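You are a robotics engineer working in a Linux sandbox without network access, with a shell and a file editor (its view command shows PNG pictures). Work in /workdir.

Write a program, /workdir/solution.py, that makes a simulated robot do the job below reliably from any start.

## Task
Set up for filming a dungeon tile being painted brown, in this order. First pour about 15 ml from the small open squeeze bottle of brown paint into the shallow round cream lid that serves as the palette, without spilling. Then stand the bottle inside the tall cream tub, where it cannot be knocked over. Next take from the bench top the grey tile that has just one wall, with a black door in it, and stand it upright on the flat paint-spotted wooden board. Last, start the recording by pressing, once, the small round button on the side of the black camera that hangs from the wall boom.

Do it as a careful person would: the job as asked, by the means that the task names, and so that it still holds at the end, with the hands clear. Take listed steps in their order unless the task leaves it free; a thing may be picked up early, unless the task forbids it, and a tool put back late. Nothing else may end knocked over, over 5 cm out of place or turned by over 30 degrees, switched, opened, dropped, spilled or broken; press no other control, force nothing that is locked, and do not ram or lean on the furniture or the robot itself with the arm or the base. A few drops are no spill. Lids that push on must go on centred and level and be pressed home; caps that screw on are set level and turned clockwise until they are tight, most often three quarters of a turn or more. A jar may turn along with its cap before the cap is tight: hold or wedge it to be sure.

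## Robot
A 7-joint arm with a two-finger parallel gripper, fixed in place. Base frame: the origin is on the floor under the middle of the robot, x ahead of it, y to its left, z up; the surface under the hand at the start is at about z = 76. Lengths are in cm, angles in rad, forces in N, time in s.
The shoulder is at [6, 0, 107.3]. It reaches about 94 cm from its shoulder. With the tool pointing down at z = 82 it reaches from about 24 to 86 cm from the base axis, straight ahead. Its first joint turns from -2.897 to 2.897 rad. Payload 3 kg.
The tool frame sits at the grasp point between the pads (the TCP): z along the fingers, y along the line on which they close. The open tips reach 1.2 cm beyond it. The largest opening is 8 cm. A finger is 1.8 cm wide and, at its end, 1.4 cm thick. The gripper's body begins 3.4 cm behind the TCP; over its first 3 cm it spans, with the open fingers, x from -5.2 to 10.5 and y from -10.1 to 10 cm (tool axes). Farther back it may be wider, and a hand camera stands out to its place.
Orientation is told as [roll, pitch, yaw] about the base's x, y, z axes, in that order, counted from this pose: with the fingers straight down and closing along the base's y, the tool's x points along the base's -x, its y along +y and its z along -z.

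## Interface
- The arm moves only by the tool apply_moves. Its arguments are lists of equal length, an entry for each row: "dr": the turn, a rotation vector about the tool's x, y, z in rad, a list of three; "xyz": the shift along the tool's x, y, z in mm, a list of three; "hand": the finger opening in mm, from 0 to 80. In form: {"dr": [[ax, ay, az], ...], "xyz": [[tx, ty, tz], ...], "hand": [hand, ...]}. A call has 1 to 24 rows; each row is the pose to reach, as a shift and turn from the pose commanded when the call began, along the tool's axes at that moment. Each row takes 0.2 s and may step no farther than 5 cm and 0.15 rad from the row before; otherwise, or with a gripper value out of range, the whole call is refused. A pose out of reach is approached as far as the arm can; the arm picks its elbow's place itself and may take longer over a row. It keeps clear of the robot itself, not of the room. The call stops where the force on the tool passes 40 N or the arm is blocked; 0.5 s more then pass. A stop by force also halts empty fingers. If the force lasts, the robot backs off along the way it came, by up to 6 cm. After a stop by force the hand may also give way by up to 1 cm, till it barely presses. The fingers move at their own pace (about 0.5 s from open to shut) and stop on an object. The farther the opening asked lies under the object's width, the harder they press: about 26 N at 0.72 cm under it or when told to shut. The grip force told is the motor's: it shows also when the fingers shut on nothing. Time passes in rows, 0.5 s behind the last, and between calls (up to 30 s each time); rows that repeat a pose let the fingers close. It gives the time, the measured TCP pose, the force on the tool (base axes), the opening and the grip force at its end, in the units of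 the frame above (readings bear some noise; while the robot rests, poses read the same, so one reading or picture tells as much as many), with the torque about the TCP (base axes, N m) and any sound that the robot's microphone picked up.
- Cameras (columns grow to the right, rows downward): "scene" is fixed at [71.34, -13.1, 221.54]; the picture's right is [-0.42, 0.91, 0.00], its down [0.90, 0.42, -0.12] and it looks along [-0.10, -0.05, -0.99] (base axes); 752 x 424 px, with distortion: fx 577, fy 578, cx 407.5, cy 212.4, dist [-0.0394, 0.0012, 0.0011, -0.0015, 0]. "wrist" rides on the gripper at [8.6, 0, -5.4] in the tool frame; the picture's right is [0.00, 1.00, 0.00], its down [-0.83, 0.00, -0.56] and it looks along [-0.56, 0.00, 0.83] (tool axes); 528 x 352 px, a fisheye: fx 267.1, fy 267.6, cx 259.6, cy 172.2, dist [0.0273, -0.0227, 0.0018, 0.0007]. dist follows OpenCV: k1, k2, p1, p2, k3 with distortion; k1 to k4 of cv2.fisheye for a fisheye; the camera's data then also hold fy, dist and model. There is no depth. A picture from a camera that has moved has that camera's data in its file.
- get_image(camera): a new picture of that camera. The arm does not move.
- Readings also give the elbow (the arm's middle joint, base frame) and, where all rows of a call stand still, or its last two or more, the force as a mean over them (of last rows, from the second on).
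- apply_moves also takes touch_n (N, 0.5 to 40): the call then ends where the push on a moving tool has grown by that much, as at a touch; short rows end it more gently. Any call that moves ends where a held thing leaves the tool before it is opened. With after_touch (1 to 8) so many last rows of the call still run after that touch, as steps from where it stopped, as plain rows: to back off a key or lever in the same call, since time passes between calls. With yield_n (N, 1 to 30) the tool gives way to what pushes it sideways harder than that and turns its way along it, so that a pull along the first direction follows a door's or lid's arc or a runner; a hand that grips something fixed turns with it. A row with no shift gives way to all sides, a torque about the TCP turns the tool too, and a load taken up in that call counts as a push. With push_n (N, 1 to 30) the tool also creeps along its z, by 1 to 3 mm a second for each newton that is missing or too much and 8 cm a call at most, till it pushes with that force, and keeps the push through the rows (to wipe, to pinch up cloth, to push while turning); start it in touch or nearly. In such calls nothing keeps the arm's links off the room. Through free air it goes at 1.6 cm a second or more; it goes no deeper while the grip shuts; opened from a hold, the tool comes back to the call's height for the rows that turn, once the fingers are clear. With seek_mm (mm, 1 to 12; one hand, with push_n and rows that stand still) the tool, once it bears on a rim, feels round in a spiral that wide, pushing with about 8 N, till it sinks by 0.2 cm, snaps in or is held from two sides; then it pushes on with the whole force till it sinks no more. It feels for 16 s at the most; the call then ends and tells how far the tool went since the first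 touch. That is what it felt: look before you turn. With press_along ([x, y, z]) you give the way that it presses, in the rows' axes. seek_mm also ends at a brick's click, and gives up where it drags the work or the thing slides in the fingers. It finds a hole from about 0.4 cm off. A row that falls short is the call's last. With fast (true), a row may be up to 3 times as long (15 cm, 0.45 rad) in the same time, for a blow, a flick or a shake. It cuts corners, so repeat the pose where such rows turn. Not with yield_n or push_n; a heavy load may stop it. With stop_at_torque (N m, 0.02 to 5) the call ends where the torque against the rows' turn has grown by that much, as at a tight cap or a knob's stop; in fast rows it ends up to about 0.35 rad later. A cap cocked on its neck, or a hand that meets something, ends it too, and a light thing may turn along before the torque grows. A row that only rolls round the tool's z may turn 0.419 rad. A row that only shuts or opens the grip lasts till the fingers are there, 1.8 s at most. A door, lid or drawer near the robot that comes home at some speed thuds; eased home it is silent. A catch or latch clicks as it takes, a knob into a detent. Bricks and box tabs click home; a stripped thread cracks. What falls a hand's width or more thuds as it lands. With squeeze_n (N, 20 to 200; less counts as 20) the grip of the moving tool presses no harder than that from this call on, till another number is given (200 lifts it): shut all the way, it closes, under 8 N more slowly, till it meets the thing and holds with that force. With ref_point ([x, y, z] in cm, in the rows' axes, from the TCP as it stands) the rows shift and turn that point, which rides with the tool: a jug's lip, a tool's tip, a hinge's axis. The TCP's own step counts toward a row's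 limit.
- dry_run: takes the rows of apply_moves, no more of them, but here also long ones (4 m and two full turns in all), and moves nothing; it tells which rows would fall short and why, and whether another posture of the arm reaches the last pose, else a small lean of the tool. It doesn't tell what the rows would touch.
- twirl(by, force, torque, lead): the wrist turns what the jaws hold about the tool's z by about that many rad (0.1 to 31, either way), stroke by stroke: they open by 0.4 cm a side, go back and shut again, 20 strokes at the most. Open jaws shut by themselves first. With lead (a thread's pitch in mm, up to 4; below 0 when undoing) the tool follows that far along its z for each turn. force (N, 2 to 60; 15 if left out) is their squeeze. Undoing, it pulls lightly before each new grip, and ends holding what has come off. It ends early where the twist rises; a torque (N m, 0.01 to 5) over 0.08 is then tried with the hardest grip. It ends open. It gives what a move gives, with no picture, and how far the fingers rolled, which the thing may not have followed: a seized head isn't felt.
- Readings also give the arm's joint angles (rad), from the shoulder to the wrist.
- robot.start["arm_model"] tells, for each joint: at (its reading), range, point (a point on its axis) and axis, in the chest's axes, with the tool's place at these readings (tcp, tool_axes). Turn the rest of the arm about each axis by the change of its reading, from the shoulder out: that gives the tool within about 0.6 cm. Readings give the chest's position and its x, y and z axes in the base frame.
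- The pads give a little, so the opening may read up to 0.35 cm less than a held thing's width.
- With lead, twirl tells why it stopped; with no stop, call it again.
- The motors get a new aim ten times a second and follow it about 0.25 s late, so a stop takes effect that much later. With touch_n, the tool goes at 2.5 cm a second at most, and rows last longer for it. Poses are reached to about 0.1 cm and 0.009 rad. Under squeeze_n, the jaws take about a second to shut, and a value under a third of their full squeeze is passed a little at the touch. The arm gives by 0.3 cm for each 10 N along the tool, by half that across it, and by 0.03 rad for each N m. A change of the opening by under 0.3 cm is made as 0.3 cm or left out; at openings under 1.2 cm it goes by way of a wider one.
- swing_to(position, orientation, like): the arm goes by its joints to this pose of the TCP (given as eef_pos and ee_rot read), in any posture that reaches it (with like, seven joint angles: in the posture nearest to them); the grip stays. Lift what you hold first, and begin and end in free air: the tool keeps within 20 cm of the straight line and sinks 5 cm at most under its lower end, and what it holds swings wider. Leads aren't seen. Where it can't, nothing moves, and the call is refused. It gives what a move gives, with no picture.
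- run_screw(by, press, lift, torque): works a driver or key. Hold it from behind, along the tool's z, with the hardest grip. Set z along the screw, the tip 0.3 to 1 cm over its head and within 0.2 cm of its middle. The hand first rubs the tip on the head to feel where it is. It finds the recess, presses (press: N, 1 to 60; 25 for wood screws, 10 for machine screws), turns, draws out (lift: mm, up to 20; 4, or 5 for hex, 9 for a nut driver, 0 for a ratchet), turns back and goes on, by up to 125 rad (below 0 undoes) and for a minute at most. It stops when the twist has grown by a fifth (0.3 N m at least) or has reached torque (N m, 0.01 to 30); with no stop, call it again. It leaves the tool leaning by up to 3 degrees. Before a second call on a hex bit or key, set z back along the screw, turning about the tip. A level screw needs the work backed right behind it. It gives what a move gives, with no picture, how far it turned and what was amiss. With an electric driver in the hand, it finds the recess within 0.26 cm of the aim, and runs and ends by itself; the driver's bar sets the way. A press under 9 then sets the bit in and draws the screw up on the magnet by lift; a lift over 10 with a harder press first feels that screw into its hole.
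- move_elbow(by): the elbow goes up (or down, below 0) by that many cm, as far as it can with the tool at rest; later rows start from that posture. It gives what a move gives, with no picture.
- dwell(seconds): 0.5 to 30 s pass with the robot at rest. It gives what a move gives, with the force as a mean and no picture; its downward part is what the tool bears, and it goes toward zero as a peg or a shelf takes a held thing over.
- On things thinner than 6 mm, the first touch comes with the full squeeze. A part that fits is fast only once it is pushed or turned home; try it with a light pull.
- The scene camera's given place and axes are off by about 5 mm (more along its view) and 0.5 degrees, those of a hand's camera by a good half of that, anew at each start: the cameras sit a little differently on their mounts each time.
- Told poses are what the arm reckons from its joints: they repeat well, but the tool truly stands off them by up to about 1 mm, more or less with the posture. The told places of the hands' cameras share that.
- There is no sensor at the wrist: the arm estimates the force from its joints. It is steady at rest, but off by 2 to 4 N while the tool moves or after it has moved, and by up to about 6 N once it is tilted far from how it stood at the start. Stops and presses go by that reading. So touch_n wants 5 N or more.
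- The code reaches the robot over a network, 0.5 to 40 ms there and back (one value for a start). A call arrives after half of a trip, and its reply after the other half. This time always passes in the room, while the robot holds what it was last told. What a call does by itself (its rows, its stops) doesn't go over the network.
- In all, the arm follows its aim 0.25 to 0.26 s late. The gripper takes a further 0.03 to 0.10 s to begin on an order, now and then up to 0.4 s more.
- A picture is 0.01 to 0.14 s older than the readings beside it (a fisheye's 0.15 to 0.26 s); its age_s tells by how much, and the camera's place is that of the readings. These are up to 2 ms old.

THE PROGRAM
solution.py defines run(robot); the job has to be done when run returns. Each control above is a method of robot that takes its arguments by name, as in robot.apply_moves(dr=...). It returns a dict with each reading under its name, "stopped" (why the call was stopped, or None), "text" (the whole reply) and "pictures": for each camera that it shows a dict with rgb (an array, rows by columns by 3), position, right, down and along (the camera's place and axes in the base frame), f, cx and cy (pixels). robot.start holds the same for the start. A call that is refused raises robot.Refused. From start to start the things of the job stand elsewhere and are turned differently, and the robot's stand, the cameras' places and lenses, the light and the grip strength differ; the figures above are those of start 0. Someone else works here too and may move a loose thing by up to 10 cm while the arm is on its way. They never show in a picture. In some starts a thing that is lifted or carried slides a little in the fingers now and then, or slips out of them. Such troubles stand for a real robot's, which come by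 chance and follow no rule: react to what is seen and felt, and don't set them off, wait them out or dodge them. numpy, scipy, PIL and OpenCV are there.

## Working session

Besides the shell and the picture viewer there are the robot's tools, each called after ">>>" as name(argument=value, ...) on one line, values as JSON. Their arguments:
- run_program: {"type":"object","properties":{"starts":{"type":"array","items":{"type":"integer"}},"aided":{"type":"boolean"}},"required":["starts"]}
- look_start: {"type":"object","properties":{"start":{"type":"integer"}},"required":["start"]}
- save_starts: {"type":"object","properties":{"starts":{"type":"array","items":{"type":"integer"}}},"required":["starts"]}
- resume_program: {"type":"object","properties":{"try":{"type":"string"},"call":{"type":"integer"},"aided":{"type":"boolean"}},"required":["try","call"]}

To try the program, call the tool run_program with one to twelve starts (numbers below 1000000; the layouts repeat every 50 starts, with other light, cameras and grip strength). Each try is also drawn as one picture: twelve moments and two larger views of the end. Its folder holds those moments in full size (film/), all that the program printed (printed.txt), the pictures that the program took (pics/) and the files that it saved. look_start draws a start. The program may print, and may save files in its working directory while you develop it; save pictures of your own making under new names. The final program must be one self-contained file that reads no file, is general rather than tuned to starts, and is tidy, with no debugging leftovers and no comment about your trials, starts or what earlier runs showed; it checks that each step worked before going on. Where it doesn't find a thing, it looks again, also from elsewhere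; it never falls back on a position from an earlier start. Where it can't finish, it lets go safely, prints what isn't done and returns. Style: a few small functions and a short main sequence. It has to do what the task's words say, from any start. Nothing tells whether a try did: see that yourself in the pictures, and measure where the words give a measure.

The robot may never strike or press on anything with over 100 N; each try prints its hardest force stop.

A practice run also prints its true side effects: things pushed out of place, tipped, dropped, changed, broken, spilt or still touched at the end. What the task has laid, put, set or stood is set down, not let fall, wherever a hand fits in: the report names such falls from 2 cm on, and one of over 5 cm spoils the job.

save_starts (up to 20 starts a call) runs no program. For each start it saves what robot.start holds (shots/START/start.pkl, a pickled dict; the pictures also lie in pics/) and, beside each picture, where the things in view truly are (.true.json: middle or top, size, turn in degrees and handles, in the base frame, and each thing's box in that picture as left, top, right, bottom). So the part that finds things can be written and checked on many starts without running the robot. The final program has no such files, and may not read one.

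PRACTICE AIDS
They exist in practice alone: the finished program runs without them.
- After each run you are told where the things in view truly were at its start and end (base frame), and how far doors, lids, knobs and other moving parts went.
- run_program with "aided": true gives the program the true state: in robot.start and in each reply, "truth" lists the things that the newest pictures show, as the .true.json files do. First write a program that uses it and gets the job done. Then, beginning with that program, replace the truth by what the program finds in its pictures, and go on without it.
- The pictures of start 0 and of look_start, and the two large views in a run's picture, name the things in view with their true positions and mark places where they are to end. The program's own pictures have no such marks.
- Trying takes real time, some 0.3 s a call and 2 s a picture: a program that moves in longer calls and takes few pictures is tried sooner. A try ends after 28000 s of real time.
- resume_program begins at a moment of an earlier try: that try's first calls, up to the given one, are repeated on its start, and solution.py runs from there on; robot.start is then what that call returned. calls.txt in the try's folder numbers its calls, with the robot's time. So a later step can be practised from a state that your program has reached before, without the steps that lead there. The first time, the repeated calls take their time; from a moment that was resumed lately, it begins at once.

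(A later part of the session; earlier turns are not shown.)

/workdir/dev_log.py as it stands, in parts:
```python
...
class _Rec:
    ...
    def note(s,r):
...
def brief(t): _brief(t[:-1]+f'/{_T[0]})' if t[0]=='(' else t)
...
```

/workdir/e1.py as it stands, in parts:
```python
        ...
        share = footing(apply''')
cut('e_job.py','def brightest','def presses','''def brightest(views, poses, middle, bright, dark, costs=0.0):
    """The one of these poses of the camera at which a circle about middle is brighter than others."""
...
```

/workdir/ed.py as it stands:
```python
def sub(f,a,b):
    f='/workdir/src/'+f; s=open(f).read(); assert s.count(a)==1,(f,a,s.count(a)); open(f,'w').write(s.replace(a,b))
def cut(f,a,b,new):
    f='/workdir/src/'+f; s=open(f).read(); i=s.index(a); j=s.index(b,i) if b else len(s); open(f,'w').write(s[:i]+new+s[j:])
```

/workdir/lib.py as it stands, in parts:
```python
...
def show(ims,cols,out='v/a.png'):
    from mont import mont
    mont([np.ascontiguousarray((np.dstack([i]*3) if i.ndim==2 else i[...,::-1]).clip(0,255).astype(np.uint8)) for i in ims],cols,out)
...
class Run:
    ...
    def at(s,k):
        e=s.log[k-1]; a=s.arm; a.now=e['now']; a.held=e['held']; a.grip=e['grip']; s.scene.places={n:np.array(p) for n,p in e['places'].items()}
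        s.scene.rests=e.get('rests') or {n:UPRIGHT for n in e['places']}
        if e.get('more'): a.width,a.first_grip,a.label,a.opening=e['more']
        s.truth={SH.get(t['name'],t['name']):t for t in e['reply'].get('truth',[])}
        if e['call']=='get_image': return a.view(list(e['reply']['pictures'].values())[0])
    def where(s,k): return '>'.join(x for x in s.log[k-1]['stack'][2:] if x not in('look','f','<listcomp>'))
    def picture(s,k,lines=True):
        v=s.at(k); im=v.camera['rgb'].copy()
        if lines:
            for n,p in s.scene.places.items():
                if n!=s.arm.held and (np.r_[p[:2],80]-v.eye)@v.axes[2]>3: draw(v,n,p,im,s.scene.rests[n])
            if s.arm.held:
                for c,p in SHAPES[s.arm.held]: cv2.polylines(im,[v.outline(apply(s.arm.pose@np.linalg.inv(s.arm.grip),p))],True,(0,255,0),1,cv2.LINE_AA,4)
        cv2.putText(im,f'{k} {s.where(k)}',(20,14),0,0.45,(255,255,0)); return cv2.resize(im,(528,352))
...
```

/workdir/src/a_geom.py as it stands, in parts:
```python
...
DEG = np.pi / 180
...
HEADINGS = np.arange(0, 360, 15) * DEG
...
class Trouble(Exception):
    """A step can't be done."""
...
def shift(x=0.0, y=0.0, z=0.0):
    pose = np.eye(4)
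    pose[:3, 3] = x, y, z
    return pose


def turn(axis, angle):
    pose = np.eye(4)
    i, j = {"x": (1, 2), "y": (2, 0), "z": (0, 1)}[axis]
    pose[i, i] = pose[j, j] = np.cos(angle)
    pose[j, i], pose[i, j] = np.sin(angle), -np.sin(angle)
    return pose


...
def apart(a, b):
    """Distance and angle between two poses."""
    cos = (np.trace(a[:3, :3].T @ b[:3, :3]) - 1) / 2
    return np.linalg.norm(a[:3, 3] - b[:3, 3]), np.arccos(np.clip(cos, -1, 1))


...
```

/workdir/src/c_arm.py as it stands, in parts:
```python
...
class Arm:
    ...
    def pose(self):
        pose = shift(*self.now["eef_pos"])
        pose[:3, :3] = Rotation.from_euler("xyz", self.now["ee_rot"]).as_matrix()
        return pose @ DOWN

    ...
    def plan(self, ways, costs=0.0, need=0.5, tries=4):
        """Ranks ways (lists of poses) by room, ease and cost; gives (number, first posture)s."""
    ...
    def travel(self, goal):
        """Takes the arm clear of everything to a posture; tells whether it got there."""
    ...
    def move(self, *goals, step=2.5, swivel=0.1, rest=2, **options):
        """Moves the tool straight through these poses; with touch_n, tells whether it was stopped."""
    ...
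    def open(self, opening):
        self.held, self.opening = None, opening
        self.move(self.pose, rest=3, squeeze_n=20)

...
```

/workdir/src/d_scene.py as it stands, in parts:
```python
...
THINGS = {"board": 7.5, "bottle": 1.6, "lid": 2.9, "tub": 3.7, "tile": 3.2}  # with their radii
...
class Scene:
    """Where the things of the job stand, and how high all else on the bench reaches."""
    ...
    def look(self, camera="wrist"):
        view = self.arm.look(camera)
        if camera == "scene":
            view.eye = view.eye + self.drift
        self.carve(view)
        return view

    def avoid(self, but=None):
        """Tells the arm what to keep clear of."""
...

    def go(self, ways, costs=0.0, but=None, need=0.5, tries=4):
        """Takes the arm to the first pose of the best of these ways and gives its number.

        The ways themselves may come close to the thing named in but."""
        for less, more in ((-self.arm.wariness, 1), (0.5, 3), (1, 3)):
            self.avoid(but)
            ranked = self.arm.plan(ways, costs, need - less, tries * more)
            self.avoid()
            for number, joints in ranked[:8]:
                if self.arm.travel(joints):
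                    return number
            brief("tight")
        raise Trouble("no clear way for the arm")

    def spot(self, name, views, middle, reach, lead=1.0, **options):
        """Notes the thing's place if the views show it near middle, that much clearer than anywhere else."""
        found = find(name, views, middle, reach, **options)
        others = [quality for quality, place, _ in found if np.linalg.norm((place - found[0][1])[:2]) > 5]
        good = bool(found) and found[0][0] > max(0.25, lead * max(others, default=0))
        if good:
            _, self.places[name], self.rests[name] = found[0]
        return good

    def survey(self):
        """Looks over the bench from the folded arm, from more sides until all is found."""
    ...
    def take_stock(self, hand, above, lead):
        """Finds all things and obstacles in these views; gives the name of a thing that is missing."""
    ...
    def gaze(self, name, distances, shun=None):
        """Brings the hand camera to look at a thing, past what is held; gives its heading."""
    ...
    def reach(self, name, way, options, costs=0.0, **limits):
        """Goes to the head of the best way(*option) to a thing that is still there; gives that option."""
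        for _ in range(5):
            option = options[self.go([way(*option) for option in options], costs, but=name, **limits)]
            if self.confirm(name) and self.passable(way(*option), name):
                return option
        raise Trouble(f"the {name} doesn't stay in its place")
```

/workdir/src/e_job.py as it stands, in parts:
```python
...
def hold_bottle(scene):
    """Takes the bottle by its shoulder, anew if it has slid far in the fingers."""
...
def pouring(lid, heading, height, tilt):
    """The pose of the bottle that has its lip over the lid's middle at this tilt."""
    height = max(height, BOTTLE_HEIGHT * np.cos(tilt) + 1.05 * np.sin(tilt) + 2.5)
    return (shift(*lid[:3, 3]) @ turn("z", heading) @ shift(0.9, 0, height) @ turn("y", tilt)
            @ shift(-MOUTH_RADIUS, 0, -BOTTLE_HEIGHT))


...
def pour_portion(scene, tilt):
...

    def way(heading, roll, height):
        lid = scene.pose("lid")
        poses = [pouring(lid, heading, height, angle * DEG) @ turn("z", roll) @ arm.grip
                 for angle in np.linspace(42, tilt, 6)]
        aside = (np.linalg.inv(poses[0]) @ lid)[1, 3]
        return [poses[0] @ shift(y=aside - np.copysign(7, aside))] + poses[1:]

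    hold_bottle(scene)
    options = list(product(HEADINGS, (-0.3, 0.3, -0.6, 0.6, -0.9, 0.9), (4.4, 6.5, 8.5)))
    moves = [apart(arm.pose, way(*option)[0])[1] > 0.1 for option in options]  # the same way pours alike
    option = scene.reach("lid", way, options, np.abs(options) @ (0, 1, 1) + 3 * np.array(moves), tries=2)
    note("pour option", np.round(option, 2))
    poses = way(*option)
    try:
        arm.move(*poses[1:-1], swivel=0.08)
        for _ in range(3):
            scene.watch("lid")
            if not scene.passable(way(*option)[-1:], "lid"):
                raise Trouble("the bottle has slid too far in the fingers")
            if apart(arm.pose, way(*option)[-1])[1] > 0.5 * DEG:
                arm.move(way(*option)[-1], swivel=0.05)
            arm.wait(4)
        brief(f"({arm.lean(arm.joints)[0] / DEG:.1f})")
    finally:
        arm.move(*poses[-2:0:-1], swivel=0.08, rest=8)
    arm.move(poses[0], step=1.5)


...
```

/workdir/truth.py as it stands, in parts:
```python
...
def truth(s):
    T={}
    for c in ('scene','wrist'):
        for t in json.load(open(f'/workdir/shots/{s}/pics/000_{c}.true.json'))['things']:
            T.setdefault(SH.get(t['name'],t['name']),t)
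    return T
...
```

```bash
cd /workdir; export OMP_NUM_THREADS=1 OPENBLAS_NUM_THREADS=1
cat > t76.py <<'E'
from lib import *
r=Run('053_start22'); r.at(31); scene,arm=r.scene,r.arm
def way(heading, roll, height, beyond, tilt=89):
    lid = scene.pose("lid")
    last=pouring(lid, heading, height, tilt * DEG) @ turn("z", roll) @ arm.grip
    back={'tool':-last[:3,2]*(1,1,0),'head':np.array([np.cos(heading),np.sin(heading),0])}[MODE]; back=back/np.linalg.norm(back)+(0,0,UP)
    poses = [shift(*back*beyond*np.clip((76-angle)/FADE,0,1))@pouring(lid, heading, height, angle * DEG) @ turn("z", roll) @ arm.grip for angle in np.linspace(42, tilt, 7)]
    aside = (np.linalg.inv(poses[0]) @ lid)[1, 3]
    return [poses[0] @ shift(y=aside - np.copysign(7, aside))] + poses[1:]
for carved in (0,1):
  if carved:
    near=lambda p,R:np.linalg.norm(scene.cells[...,:2]-p,axis=2)<R
    m=near((58,2),13); scene.heights[m]=np.minimum(scene.heights[m],4.5); m=near((64,22),6); scene.heights[m]=np.minimum(scene.heights[m],7.5)
  scene.avoid('lid')
  for MODE,UP,FADE,B in (('head',0.4,34,12),('head',0.4,20,10),('tool',0.4,20,10)):
    options=list(product(HEADINGS,(-0.3,0.3,-0.6,0.6,-0.9,0.9,-1.2,1.2),(4.4,6.5,8.5),[B]))
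    ranked=arm.plan([way(*o) for o in options],0,-1,8); number,room,strain,cost=arm.last_plan
    best={}
    for n,x in zip(number,room): best[n]=max(best.get(n,-99),x)
    print(carved,MODE,UP,FADE,B,' '.join(f"{options[n][0]/DEG:.0f},{options[n][1]},{options[n][2]}:{best[n]:.1f}" for n in sorted(best,key=lambda n:-best[n])[:8]))
E
python3 t76.py | sed 's/np.float64//'
```

```text
0 head 0.4 34 12 285,-0.6,8.5:0.3 285,-0.6,6.5:0.1 255,0.9,8.5:-0.1 285,-0.6,4.4:-0.1 255,0.9,6.5:-0.2 300,0.3,8.5:-0.2 285,0.3,8.5:-0.3 285,0.6,8.5:-0.4
0 head 0.4 20 10 285,-0.3,8.5:0.1 300,0.3,8.5:-0.2 255,0.9,6.5:-0.3 285,-0.6,6.5:-0.5 285,0.3,8.5:-0.6 270,-0.3,8.5:-0.6 270,0.3,8.5:-0.8 300,-0.3,8.5:-0.8
0 tool 0.4 20 10 120,-1.2,8.5:0.8 270,0.6,8.5:0.6 285,0.6,8.5:0.5 15,0.6,8.5:0.0 285,0.9,8.5:-0.1 285,0.3,8.5:-0.2 270,0.6,6.5:-0.2 270,-0.6,8.5:-0.2
1 head 0.4 34 12 300,0.9,8.5:1.6 270,0.9,8.5:1.5 270,0.9,6.5:1.4 300,0.9,6.5:1.4 315,0.9,8.5:1.4 285,0.9,8.5:1.1 285,0.9,6.5:1.0 285,1.2,8.5:1.0
1 head 0.4 20 10 315,0.9,8.5:1.1 270,0.9,8.5:1.0 300,0.9,8.5:0.9 300,0.9,6.5:0.8 330,0.9,8.5:0.6 300,0.6,8.5:0.4 285,0.6,8.5:0.4 300,0.3,8.5:0.2
1 tool 0.4 20 10 300,0.9,8.5:1.9 345,0.6,8.5:1.7 315,0.6,8.5:1.7 0,0.6,8.5:1.7 330,0.6,8.5:1.6 300,0.9,6.5:1.4 300,0.3,8.5:0.9 300,0.6,8.5:0.9
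```

```bash
cd /workdir; export OMP_NUM_THREADS=1 OPENBLAS_NUM_THREADS=1
python3 - <<'E'
from ed import *
cut('e_job.py','    def way(heading, roll, height):','    note("pour option"','''    def way(heading, roll, height, away):
        lid, angles = scene.pose("lid"), (42, 52, 62, 72, 80, tilt)
        poses = [pouring(lid, heading, height, angle * DEG) @ turn("z", roll) @ arm.grip for angle in angles]
        back = np.r_[-poses[-1][:2, 2] / np.linalg.norm(poses[-1][:2, 2]), 0.4] * away  # out from under the camera
        poses[:3] = [shift(*back * share) @ pose for share, pose in zip((1, 1, 0.5), poses)]
        aside = (np.linalg.inv(poses[0]) @ lid)[1, 3]
        return [poses[0] @ shift(y=aside - np.copysign(7, aside))] + poses[1:]

    hold_bottle(scene)
    options = list(product(HEADINGS, (-0.3, 0.3, -0.6, 0.6, -0.9, 0.9), (4.4, 6.5, 8.5), (0, 10)))
    moves = [apart(arm.pose, way(*option)[0])[1] > 0.1 for option in options]  # the same way pours alike
    option = scene.reach("lid", way, options, np.abs(options) @ (0, 1, 1, 0.3) + 3 * np.array(moves), tries=2)
''')
sub('e_job.py','''        arm.move(*poses[-2:0:-1], swivel=0.08, rest=8)
''','''        arm.move(poses[4], poses[3], swivel=0.08, rest=5)
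        arm.move(poses[2], poses[1], swivel=0.08, rest=5)
''')
cut('d_scene.py','    def go(self','    def spot(','''    def go(self, ways, costs=0.0, but=None, need=0.5, tries=4):
        """Takes the arm to the first pose of the best of these ways and gives its number.

        The ways themselves may come close to the thing named in but."""
        for count, less in enumerate((-self.arm.wariness, 0, 0.5, 1)):
            if count == 1 and but:
                self.look_round(but)
            self.avoid(but)
            ranked = self.arm.plan(ways, costs, need - less, tries * (3 if count else 1))
            self.avoid()
            for number, joints in ranked[:8]:
                if self.arm.travel(joints):
                    return number
            brief("tight")
        raise Trouble("no clear way for the arm")

    def look_round(self, name):
        """Looks at a thing from two sides, as what stands round it seems higher from afar than it is."""
        heading = None
        for _ in range(2):
            heading = self.gaze(name, (21, 26, 32), heading)
            self.look()

''')
E
sh mk.sh dev_log.py; python3 - <<'E'
from lib import *
r=Run('052_start38'); show([r.picture(k) for k in r.pics if r.where(k)=='survey'][:9],3)
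E
```

```text
1356 solution.py
```

View /workdir/v/a.png

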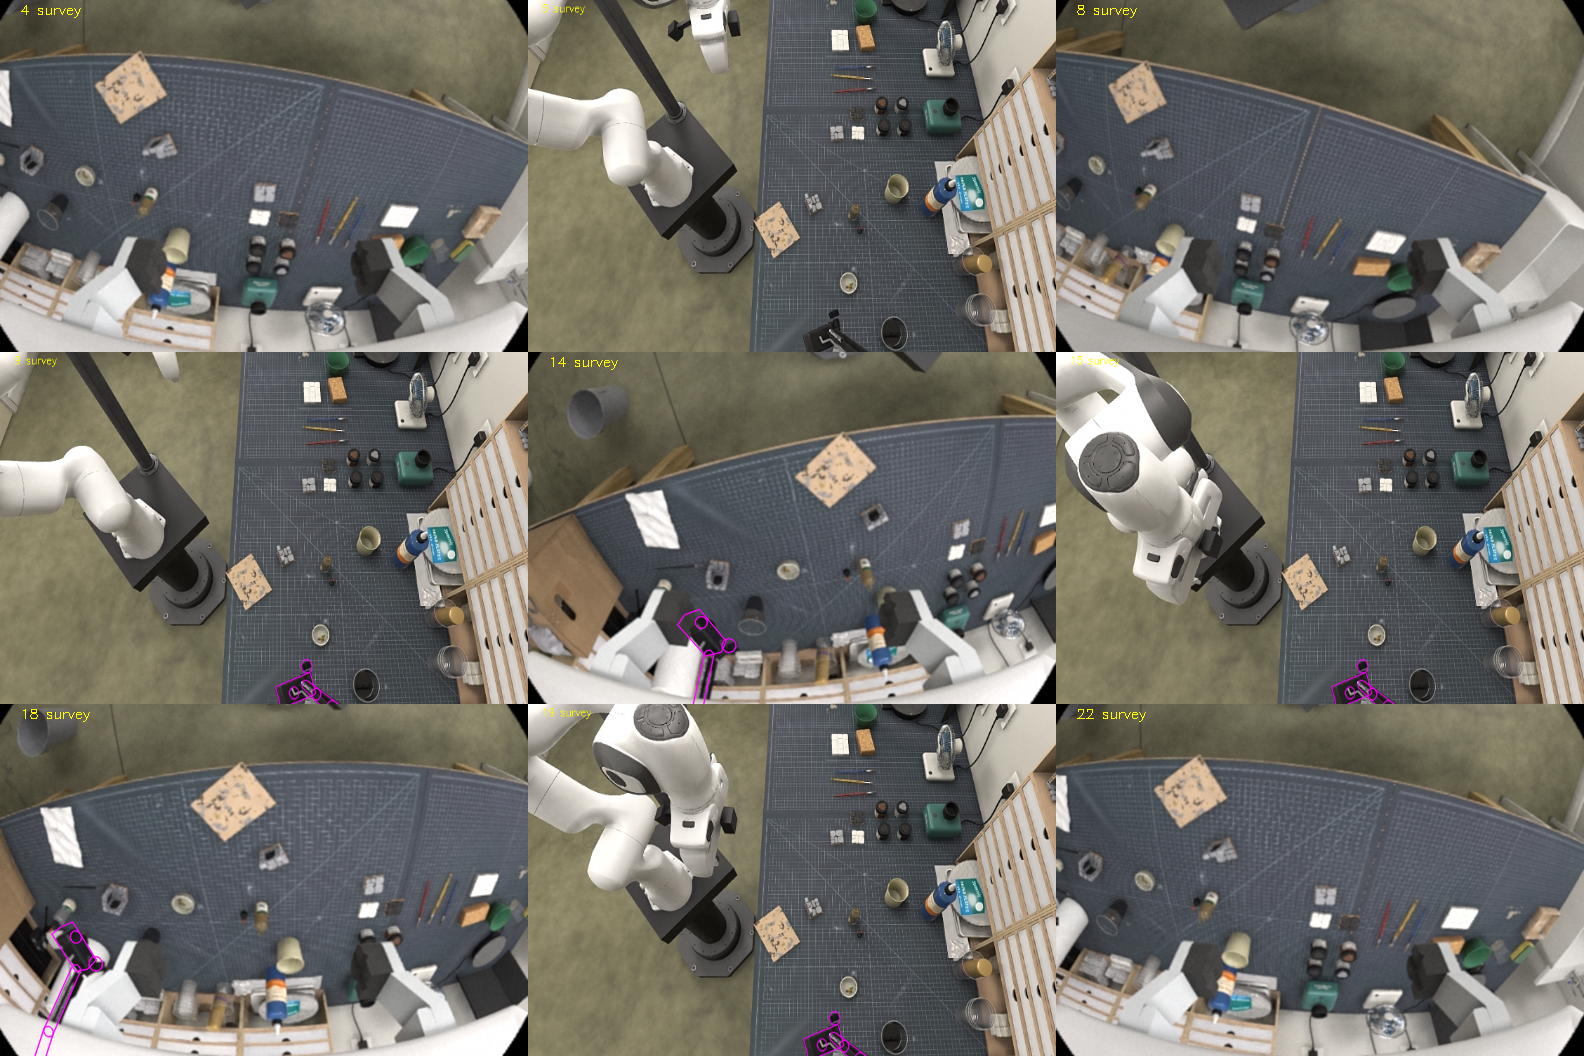

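```bash
cd /workdir; export OMP_NUM_THREADS=1 OPENBLAS_NUM_THREADS=1
cat > t78.py <<'E'
from lib import *
note=brief=lambda *a:None
_find=find; out=[]
def find(name,*a,**k):
    f=_find(name,*a,**k)
    if name!='cup' and f:
        o=[q for q,p,_ in f if np.linalg.norm((p-f[0][1])[:2])>5]
        t=T.get(name); err=np.linalg.norm(f[0][1][:2]-t) if t is not None else -1
        out.append(f"{name[:3]} {f[0][0]*100:.0f}/{max(o,default=0)*100:.0f}"+('' if 0<=err<2 else f'!{err:.0f}'))
    return f
F=sorted(g for a in sys.argv[2:] for g in glob.glob(f'runs/{a}*'))[int(sys.argv[1])::2]
for f in F:
    r=Run(f[5:]); V=[r.at(k) for k in r.pics if r.where(k)=='survey'][:6]
    T={}
    for k in r.pics[:6]:
        r.at(k); T.update({n:np.array(t['centre'][:2]) for n,t in r.truth.items() if n in THINGS})
    T['camera']=r.log[-1]['places']['camera'][:2]
    sc=Scene(r.arm); r.arm.held=None; out.clear(); sc.take_stock(V[::2],V[1::2][-2:],0.5); print(f[5:8],f[14:].rjust(3),' '.join(out[:1]+out[2:]),flush=True)
E
(python3 t78.py 0 034 035 039 051 052 053 > o1.txt 2>&1 & python3 t78.py 1 034 035 039 051 052 053 > o2.txt 2>&1; wait); sort -k2n o1.txt o2.txt
```

```text
Still running in the background as job /tmp/bash_jobs.1000/0be2320e5a73 (pid 9505).
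```

```bash
cd /workdir; sort -k2n o1.txt o2.txt
```

```text
035   2 
034   8 
035   8 
034  11 
034  13 
035  13 
034  14 
034  15 
034  16 
035  17 
035  18 
039  18 
035  19 
039  20 
039  21 
039  22 
053  22 
039  23 
039  25 
039  26 
039  27 
051  28 
052  28 
053  28 
051  29 
052  29 
053  29 
051  30 
052  30 
053  30 
051  31 
052  31 
053  31 
051  32 
052  32 
053  32 
052  33 
053  33 
053  34 
052  36 
052  37 
052  38 
052 121 
051 133 
052 223 
051 234 
052 325 
051 335 
```

```bash
cd /workdir; export OMP_NUM_THREADS=1 OPENBLAS_NUM_THREADS=1
python3 - <<'E'
s=open('t78.py').read()
s=s.replace("F=sorted(g for a in sys.argv[2:] for g in glob.glob(f'runs/{a}*'))[int(sys.argv[1])::2]","import lib; lib.find=find; lib.note=lib.brief=note\nF=list({g[14:]:g for g in sorted(g for a in sys.argv[1:] for g in glob.glob(f'runs/{a}*'))}.values())")
open('t78.py','w').write(s)
E
nohup python3 t78.py 034 035 039 051 052 053 > o1.txt 2>&1 &
```

```text
(no output)
```

>>> run_program(starts=[22,35,36,37,38,39,26,27], aided=true)

```text
start 22: the program ran to its end; ended at 384 s after 222 calls; force stops 0; side effects: doorway tile tipped; doorway tile is still touched; picture: runs/054_start22/film.png
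truly, at the start (base frame, cm): earth stone paint bottle middle [47.8, 42.0, 81.1], turned 128.0 degrees; palette lid middle [57.1, 17.1, 76.9], turned 48.0 degrees; cream mixing tub middle [68.8, 61.7, 80.0], turned -33.0 degrees; single doorway tile middle [24.4, 43.6, 78.9], turned 154.0 degrees; drying board middle [32.5, 20.9, 76.3], turned 120.0 degrees
truly, at the end (base frame, cm): earth stone paint bottle middle [68.7, 61.5, 81.5], turned 131.0 degrees; palette lid middle [57.1, 17.1, 76.9], turned 48.0 degrees; cream mixing tub middle [68.8, 61.7, 80.0], turned -33.0 degrees; single doorway tile middle [36.2, 26.3, 89.6], turned -162.0 degrees; drying board middle [32.5, 20.9, 76.3], turned 120.0 degrees; overhead camera middle [55.6, 21.6, 102.7], turned to -35.0 degrees (shut -35.0, open 35.0); corner doorway tile middle [64.1, 22.8, 78.9], turned -155.0 degrees; earth stone paint bottle cap middle [46.0, 53.0, 77.9], turned -45.0 degrees; used paper towel middle [59.1, 1.1, 76.4], its own corners [[62.9, 10.4, 76.9], [49.3, 0.5, 76.0], [55.4, -8.3, 76.4], [68.9, 1.6, 76.3]], 100% lying open; rinse water cup middle [71.1, 37.8, 81.0], turned -45.0 degrees; fine paint brush middle [70.6, 12.6, 76.3], turned 131.0 degrees
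truly, parts that move: overhead camera record key slides from 0 (shut) to 2 (open) mm: -0 at the start, -0 to -0 on the way, -0 at the end; overhead camera turns from -35 (shut) to 35 (open) degrees: -35 at the start, -35 to -35 on the way, -35 at the end; tripod camera shutter key slides from 0 (shut) to 2 (open) mm: -0 at the start, -0 to -0 on the way, -0 at the end; tripod camera record key slides from 0 (shut) to 2 (open) mm: -0 at the start, -0 to -0 on the way, -0 at the end; centre unit fourth drawer slides from 0 (shut) to 110 (open) mm: 0 at the start, 0 to 0 on the way, 0 at the end; centre unit third drawer slides from 0 (shut) to 110 (open) mm: 0 at the start, 0 to 0 on the way, 0 at the end; centre unit fifth drawer slides from 0 (shut) to 110 (open) mm: 0 at the start, 0 to 0 on the way, 0 at the end; centre unit second drawer slides from 0 (shut) to 110 (open) mm: 0 at the start, 0 to 0 on the way, 0 at the end
Stopped, as no clear way for the arm. Not done: stand the tile on the board; start the recording
The arm stays where it is, as no clear way for the arm
survey missed camera | STOP 37 take stopped in row 5: the held thing left the tool; the commanded pose is now t | TROUBLE the bottle slipped out of the fingers | found bottle [48.1 41.9 76. ] up [0. 0. 1.] | (87.0/87) | ml 10.8/65 | tight | SLID bottle 102 [-0.1 -0.  -0.  -3.5] | SLID bottle 112 [-0.  -0.  -0.2  0.1] | (87.6/87) | ml 15.1/62 | STOP 150 take stopped in row 4: the held thing left the tool; the commanded pose is now t | TROUBLE the tile slipped out of the fingers | found tile [25.2 43.3 76. ] up [0. 0. 1.] | STOP 174 travel the held thing left the tool; the commanded pose is now the measured one | TROUBLE the arm met something on its way | found tile [29.5 34.  78.6] up [-1.  0.  0.]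 | tight | tight | tight | tight | tight | TROUBLE no clear way for the arm | tight | tight | tight | tight | TROUBLE no clear way for the arm | tight | tight | tight | tight | TROUBLE no clear way for the arm | tight | tight | tight | tight | TROUBLE no clear way for the arm | cpu 121

start 35: the program ran to its end; ended at 376 s after 199 calls; force stops 0; side effects: none; picture: runs/054_start35/film.png
truly, at the start (base frame, cm): earth stone paint bottle middle [18.0, -76.1, 81.1], turned -109.0 degrees; palette lid middle [5.3, -75.4, 76.9], turned -34.0 degrees; cream mixing tub middle [33.0, -59.8, 80.0], turned 67.0 degrees; single doorway tile middle [23.8, -55.1, 78.9], turned 112.0 degrees; drying board middle [-1.1, -64.7, 76.3], turned 62.0 degrees; overhead camera record key middle [10.7, -75.9, 103.5], slid to -0.0 (shut 0.0, open 0.2)
truly, at the end (base frame, cm): earth stone paint bottle middle [32.8, -59.7, 81.5], turned -24.0 degrees; palette lid middle [5.3, -75.4, 76.9], turned -34.0 degrees; cream mixing tub middle [33.0, -59.8, 80.0], turned 67.0 degrees; single doorway tile middle [-1.1, -64.7, 79.5], turned 92.0 degrees; drying board middle [-1.1, -64.7, 76.3], turned 62.0 degrees; overhead camera record key middle [10.7, -75.9, 103.5], slid to -0.0 (shut 0.0, open 0.2)
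truly, parts that move: overhead camera record key slides from 0 (shut) to 2 (open) mm: -0 at the start, -0 to 1.2 on the way, -0 at the end; overhead camera turns from -35 (shut) to 35 (open) degrees: -35 at the start, -35 to -34.9 on the way, -34.9 at the end; tripod camera shutter key slides from 0 (shut) to 2 (open) mm: -0 at the start, -0 to -0 on the way, -0 at the end; tripod camera record key slides from 0 (shut) to 2 (open) mm: -0 at the start, -0 to -0 on the way, -0 at the end; camera boom turns from -12 (shut) to 75 (open) degrees: -12 at the start, -12 to -12 on the way, -12 at the end
(86.9/85) | SLID bottle 55 [ 0.1  0.   0.  -4.9] | follow [0.  0.  0.2 4. ] -0.72 | ml 7.2/56 5.2/47 8.8/67 | follow [ 0.  -0.   0.4 10.4] -0.67 | follow [ 0.   0.   0.4 13.6] -0.77 | SLID bottle 74 [ 0.2 -0.1 -0.4 -3.3] | (88.4/85) | ml 7.1/60 | SLID bottle 86 [ 0.  -0.1 -0.3 -7.1] | follow [ 0.   0.   0.4 18.3] -0.75 | impassable lid -99.0 | TROUBLE the bottle has slid too far in the fingers | (89.3/89) | SLID bottle 140 [ 0.1  0.1  0.  -2.3] | follow [0.  0.2 0.1 2.6] -0.57 | ml 15.4/48/0.8 23.8/31 17.2/66 | SLID bottle 153 [0.1 0.1 0.3 4.8] | follow [0.  0.1 0.4 6.3] -0.61 | SLID bottle 155 [ 0.1  0.1 -0.1  0.9] | button [ 10.52 -75.75 103.5 ] yaw -116 q 0.95 | depth [-0.03  0.   -0.03] click | cpu 84

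start 36: the program ran to its end; ended at 413 s after 217 calls; force stops 0; side effects: none; picture: runs/054_start36/film.png
truly, at the start (base frame, cm): earth stone paint bottle middle [58.6, 30.6, 81.1], turned 136.0 degrees; palette lid middle [43.7, 16.6, 76.9], turned 93.0 degrees; cream mixing tub middle [77.1, 52.1, 80.0], turned 36.0 degrees; single doorway tile middle [35.1, 37.3, 78.9], turned 92.0 degrees; drying board middle [51.4, 4.8, 76.3], turned -140.0 degrees; overhead camera record key middle [61.8, 17.8, 103.5], slid to -0.0 (shut 0.0, open 0.2); overhead camera middle [62.7, 14.6, 102.7], turned to -35.0 degrees (shut -35.0, open 35.0); corner doorway tile middle [71.2, 15.8, 78.9], turned -155.0 degrees; used paper towel middle [66.2, -6.0, 76.4], its own corners [[69.9, 3.4, 76.9], [56.4, -6.5, 76.0], [62.5, -15.4, 76.4], [75.9, -5.5, 76.3]], 100% lying open; castle grey paint bottle cap middle [87.7, 3.6, 87.5], turned -105.0 degrees
truly, at the end (base frame, cm): earth stone paint bottle middle [76.8, 52.0, 81.5], turned 101.0 degrees; palette lid middle [43.7, 16.6, 76.9], turned 93.0 degrees; cream mixing tub middle [77.1, 52.1, 80.0], turned 36.0 degrees; single doorway tile middle [51.4, 4.7, 79.5], turned 41.0 degrees; drying board middle [51.4, 4.8, 76.3], turned -140.0 degrees; overhead camera middle [62.7, 14.6, 102.7], turned to -34.9 degrees (shut -35.0, open 35.0)
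truly, parts that move: overhead camera record key slides from 0 (shut) to 2 (open) mm: -0 at the start, -0 to 1.3 on the way, -0 at the end; overhead camera turns from -35 (shut) to 35 (open) degrees: -35 at the start, -35 to -34.9 on the way, -34.9 at the end; camera boom turns from -12 (shut) to 75 (open) degrees: -12 at the start, -12 to -12 on the way, -12 at the end; centre unit sixth drawer slides from 0 (shut) to 110 (open) mm: 0 at the start, 0 to 0 on the way, 0 at the end; centre unit first drawer slides from 0 (shut) to 110 (open) mm: -0 at the start, -0 to -0 on the way, -0 at the end; centre unit second drawer slides from 0 (shut) to 110 (open) mm: 0 at the start, 0 to 0 on the way, 0 at the end; centre unit third drawer slides from 0 (shut) to 110 (open) mm: 0 at the start, 0 to 0 on the way, 0 at the end; centre unit fourth drawer slides from 0 (shut) to 110 (open) mm: 0 at the start, 0 to 0 on the way, 0 at the end
(86.9/86) | SLID bottle 51 [ -0.5   0.    0.4 -10.7] | follow [ 0.   0.   0.1 12.9] -0.52 | SLID bottle 56 [ 0.1  0.  -0.1 -0.1] | ml 8.3/52 4.4/49 9.5/43 | SLID bottle 62 [-0.1 -0.  -0.1 -2.9] | follow [ 0.   0.2  0.2 14.7] -0.66 | (88.2/87) | SLID bottle 78 [-0.  -0.  -0.2 -0.1] | ml 2.1/49 9.1/58 | (89.0/89) | follow [ 0.   0.1  0.1 17.7] -0.59 | ml 19.2/35 15.6/25/0.8 12.5/41 | (90.2/90) | ml 20.8/40 23.3/26/0.8 14.2/38 | regrip | button [ 61.62  17.93 103.62] yaw -27 q 0.94 | depth [0.1  0.05 0.03] click | cpu 98

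start 37: the program ran to its end; ended at 236 s after 128 calls; force stops 0; side effects: none; picture: runs/054_start37/film.png
truly, at the start (base frame, cm): earth stone paint bottle middle [72.8, 41.7, 81.1], turned -104.0 degrees; palette lid middle [72.6, 16.1, 76.9], turned -168.0 degrees; cream mixing tub middle [73.9, 30.1, 80.0], turned 151.0 degrees; single doorway tile middle [36.8, 53.0, 78.9], turned -86.0 degrees; drying board middle [48.6, 19.3, 76.3], turned -54.0 degrees
truly, at the end (base frame, cm): earth stone paint bottle middle [73.9, 30.0, 81.5], turned -94.0 degrees; palette lid middle [72.6, 16.1, 76.9], turned -168.0 degrees; cream mixing tub middle [73.9, 30.1, 80.0], turned 151.0 degrees; single doorway tile middle [48.4, 19.1, 79.5], turned -114.0 degrees; drying board middle [48.6, 19.3, 76.3], turned -54.0 degrees; overhead camera middle [73.3, 11.1, 102.7], turned to -35.0 degrees (shut -35.0, open 35.0)
truly, parts that move: overhead camera record key slides from 0 (shut) to 2 (open) mm: -0 at the start, -0 to 1.3 on the way, -0 at the end; overhead camera turns from -35 (shut) to 35 (open) degrees: -35 at the start, -35 to -35 on the way, -35 at the end; camera boom turns from -12 (shut) to 75 (open) degrees: -12 at the start, -12 to -12 on the way, -12 at the end; tripod camera shutter key slides from 0 (shut) to 2 (open) mm: -0 at the start, -0 to -0 on the way, -0 at the end
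STOP 28 take stopped in row 5: the held thing left the tool; the commanded pose is now t | TROUBLE the bottle slipped out of the fingers | found bottle [72.7 41.6 76. ] up [0. 0. 1.] | follow [ 0.  -0.   0.6  9. ] -0.49 | SLID bottle 64 [-0.1  0.  -0.8  8. ] | (86.6/95) | follow [ 0.  -0.1 -0.1  0.8] -0.60 | ml 22.9/61 | SLID bottle 80 [0.  0.  0.1 0.7] | button [ 72.16  14.39 103.58] yaw -29 q 0.92 | depth [ 0.11  0.06 -0.01] click | cpu 63

start 38: the program ran to its end; ended at 393 s after 218 calls; force stops 0; side effects: none; picture: runs/054_start38/film.png
truly, at the start (base frame, cm): earth stone paint bottle middle [62.2, 40.5, 81.1], turned -167.0 degrees; palette lid middle [74.5, 24.5, 76.9], turned -64.0 degrees; cream mixing tub middle [68.2, 56.5, 80.0], turned -94.0 degrees; single doorway tile middle [49.4, 33.2, 78.9], turned 158.0 degrees; drying board middle [45.5, 18.2, 76.3], turned -11.0 degrees
truly, at the end (base frame, cm): earth stone paint bottle middle [70.1, 56.2, 81.5], turned 173.0 degrees; palette lid middle [74.5, 24.5, 76.9], turned -64.0 degrees; cream mixing tub middle [68.9, 56.4, 80.0], turned -94.0 degrees; single doorway tile middle [45.6, 18.5, 79.5], turned 154.0 degrees; drying board middle [45.5, 18.2, 76.3], turned -11.0 degrees
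truly, parts that move: overhead camera record key slides from 0 (shut) to 2 (open) mm: -0 at the start, -0 to 1.3 on the way, -0 at the end; overhead camera turns from -35 (shut) to 35 (open) degrees: -35 at the start, -35 to -35 on the way, -35 at the end; camera boom turns from -12 (shut) to 75 (open) degrees: -12 at the start, -12 to -12 on the way, -12 at the end
STOP 27 take stopped in row 5: the held thing left the tool; the commanded pose is now t | TROUBLE the bottle slipped out of the fingers | found bottle [62.7 40.8 76. ] up [0. 0. 1.] | dim bottle [0.02 0.03 0.  ] 0.41 | SLID bottle 59 [ 0.   0.1 -0.  -3. ] | (86.7/86) | ml 5.7/56 7.9/57 4.1/50 | (87.9/86) | ml 5.9/54 8.6/57 | SLID bottle 109 [ 0.1  0.1 -0.4 -2. ] | (88.9/87) | SLID bottle 133 [ 0.4 -0.   0.2 -5.4] | follow [0.  0.1 0.7 7.4] -0.61 | ml 13.6/55 9.2/39 13.3/54 | regrip | dim bottle [0.07 0.06 0.  ] 0.40 | MOVED cream mixing tub [68.2 56.5 80. ]->[68.9 56.4 80. ] tilt 0 call 166 | tight | button [ 81.67  11.51 103.55] yaw -99 q 0.02 | button [ 75.72  10.75 103.42] yaw -32 q 0.91 | depth [0.09 0.05 0.  ] click | cpu 89

start 39: the program ran to its end; ended at 425 s after 221 calls; force stops 0; side effects: none; picture: runs/054_start39/film.png
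truly, at the start (base frame, cm): earth stone paint bottle middle [72.2, 30.1, 81.1], turned 173.0 degrees; palette lid middle [72.4, 2.6, 76.9], turned -156.0 degrees; cream mixing tub middle [74.8, 37.5, 80.0], turned -89.0 degrees; single doorway tile middle [63.3, 52.8, 78.9], turned -150.0 degrees; drying board middle [49.0, 39.9, 76.3], turned 105.0 degrees; overhead camera middle [54.6, 16.0, 102.7], turned to -35.0 degrees (shut -35.0, open 35.0); coiled steel cable middle [40.2, -32.0, 105.7]; spare toggle switch middle [44.8, -41.5, 109.3], turned to -20.0 degrees (shut -20.0, open 20.0)
truly, at the end (base frame, cm): earth stone paint bottle middle [74.6, 37.6, 81.5], turned -109.0 degrees; palette lid middle [72.4, 2.6, 76.9], turned -156.0 degrees; cream mixing tub middle [74.8, 37.5, 80.0], turned -89.0 degrees; single doorway tile middle [48.9, 39.9, 79.5], turned -136.0 degrees; drying board middle [49.0, 39.9, 76.3], turned 105.0 degrees; overhead camera middle [54.6, 16.0, 102.7], turned to -35.0 degrees (shut -35.0, open 35.0)
truly, parts that move: overhead camera turns from -35 (shut) to 35 (open) degrees: -35 at the start, -35 to -35 on the way, -35 at the end; spare toggle switch turns from -20 (shut) to 20 (open) degrees: -20 at the start, -20 to -20 on the way, -20 at the end; camera boom turns from -12 (shut) to 75 (open) degrees: -12 at the start, -12 to -12 on the way, -12 at the end; centre unit third drawer slides from 0 (shut) to 110 (open) mm: 0 at the start, 0 to 0 on the way, 0 at the end; overhead camera record key slides from 0 (shut) to 2 (open) mm: -0 at the start, -0 to 1.3 on the way, -0 at the end
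tight | tight | tight | (86.6/86) | ml 24.6/20 6.6/56 8.6/46 | (87.9/87) | ml 8.7/52/0.9 24.7/20 10.7/58 | (89.6/89) | ml 18.3/53 24.2/28 16.6/50 | button [ 56.17  18.95 103.42] yaw -76 q 0.93 | depth [-0.03 -0.04 -0.01] click | cpu 125

start 26: the program ran to its end; ended at 245 s after 103 calls; force stops 0; side effects: none; picture: runs/054_start26/film.png
truly, at the start (base frame, cm): earth stone paint bottle middle [67.3, 44.0, 81.1], turned -67.0 degrees; palette lid middle [59.7, 7.5, 76.9], turned -171.0 degrees; cream mixing tub middle [82.2, 19.1, 80.0], turned -138.0 degrees; single doorway tile middle [67.8, 18.2, 78.9], turned -54.0 degrees; drying board middle [44.3, 20.7, 76.3], turned 43.0 degrees; overhead camera middle [80.3, 4.0, 102.7], turned to -35.0 degrees (shut -35.0, open 35.0)
truly, at the end (base frame, cm): earth stone paint bottle middle [63.5, 35.5, 81.1], turned -64.0 degrees; palette lid middle [59.7, 7.5, 76.9], turned -171.0 degrees; cream mixing tub middle [82.2, 19.1, 80.0], turned -138.0 degrees; single doorway tile middle [67.8, 18.2, 78.9], turned -54.0 degrees; drying board middle [44.3, 20.7, 76.3], turned 43.0 degrees
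truly, parts that move: overhead camera turns from -35 (shut) to 35 (open) degrees: -35 at the start, -35 to -35 on the way, -35 at the end; overhead camera record key slides from 0 (shut) to 2 (open) mm: -0 at the start, -0 to -0 on the way, -0 at the end
Stopped, as no clear way for the arm. Not done: pour the paint; stand the bottle in the tub; stand the tile on the board; start the recording
STOP 28 travel the held thing left the tool; the commanded pose is now the measured one | TROUBLE the arm met something on its way | found bottle [63.2 35.4 76. ] up [0. 0. 1.] | tight | tight | tight | tight | tight | TROUBLE no clear way for the arm | tight | tight | tight | tight | tight | tight | TROUBLE no clear way for the arm | tight | tight | tight | tight | tight | tight | TROUBLE no clear way for the arm | tight | cpu 113

start 27: the program ran to its end; ended at 486 s after 230 calls; force stops 0; side effects: none; picture: runs/054_start27/film.png
truly, at the start (base frame, cm): earth stone paint bottle middle [41.2, 78.4, 81.1], turned -116.0 degrees; palette lid middle [56.5, 43.6, 76.9], turned 168.0 degrees; cream mixing tub middle [30.5, 80.5, 80.0], turned -136.0 degrees; single doorway tile middle [5.4, 75.9, 78.9], turned 19.0 degrees; drying board middle [26.1, 54.0, 76.3], turned 137.0 degrees; overhead camera middle [34.4, 42.9, 102.7], turned to -35.0 degrees (shut -35.0, open 35.0)
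truly, at the end (base frame, cm): earth stone paint bottle middle [54.7, 22.2, 81.1], turned -55.0 degrees; palette lid middle [56.5, 43.6, 76.9], turned 168.0 degrees; cream mixing tub middle [30.5, 80.5, 80.0], turned -136.0 degrees; single doorway tile middle [5.4, 75.9, 78.9], turned 19.0 degrees; drying board middle [26.1, 54.0, 76.3], turned 137.0 degrees; overhead camera middle [34.4, 42.9, 102.7], turned to -35.0 degrees (shut -35.0, open 35.0); coiled steel cable middle [58.2, -1.2, 105.7]
truly, parts that move: overhead camera turns from -35 (shut) to 35 (open) degrees: -35 at the start, -35 to -35 on the way, -35 at the end; spare toggle switch turns from -20 (shut) to 20 (open) degrees: -20 at the start, -20 to -20 on the way, -20 at the end; camera boom turns from -12 (shut) to 75 (open) degrees: -12 at the start, -12 to -12 on the way, -12 at the end; tripod camera shutter key slides from 0 (shut) to 2 (open) mm: -0 at the start, -0 to -0 on the way, -0 at the end; tripod camera record key slides from 0 (shut) to 2 (open) mm: -0 at the start, -0 to -0 on the way, -0 at the end; near unit fourth drawer slides from 0 (shut) to 110 (open) mm: 0 at the start, 0 to 0 on the way, 0 at the end; near unit fifth drawer slides from 0 (shut) to 110 (open) mm: 0 at the start, 0 to 0 on the way, 0 at the end; near unit third drawer slides from 0 (shut) to 110 (open) mm: 0 at the start, 0 to 0 on the way, 0 at the end
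Stopped, as no clear way for the arm. Not done: pour the paint; stand the bottle in the tub; stand the tile on the board; start the recording
follow [ 0.  -0.1  0.5  1.4] -0.44 | SLID bottle 43 [-0.   0.  -0.4 -1.9] | (87.0/85) | SLID bottle 60 [-0.1 -0.  -0.2 -5.2] | follow [ 0.  -0.1  0.5  4.1] -0.69 | ml 24.2/23/0.7 6.0/63 | SLID bottle 73 [-0.1 -0.  -0.4 -2.1] | (88.7/86) | SLID bottle 88 [-0.1 -0.  -0.3 -4.9] | follow [ 0.  -0.   0.6  6.4] -0.70 | follow [ 0.  -0.1  0.8  9.9] -0.42 | ml -0.6/37/0.7 6.5/56 24.4/20/0.7 | regrip | REFUSED swing_to it found no way there; nothing moved | follow [ 0.  -0.1  0.8  3.1] -0.43 | SLID bottle 140 [ 0.1 -0.1 -0.5 -2.8] | (89.3/86) | SLID bottle 160 [-0.1  0.  -0.3 -7.5] | follow [ 0.  -0.1  0.7  7.5] -0.64 | ml 24.0/27/0.7 7.0/61 | regrip | dim bottle [0.03 0.02 0.  ] 0.41 | STOP 194 travel the held thing left the tool; the commanded pose is now the measured one | SOUND 194 travel thud | TROUBLE the arm met something on its way | found bottle [54.8 22.1 76. ] up [0. 0. 1.] | tight | tight | tight | tight | tight | TROUBLE no clear way for the arm | tight | tight | tight | tight | tight | TROUBLE no clear way for the arm | tight | tight | tight | tight | tight | TROUBLE no clear way for the arm | cpu 168
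```

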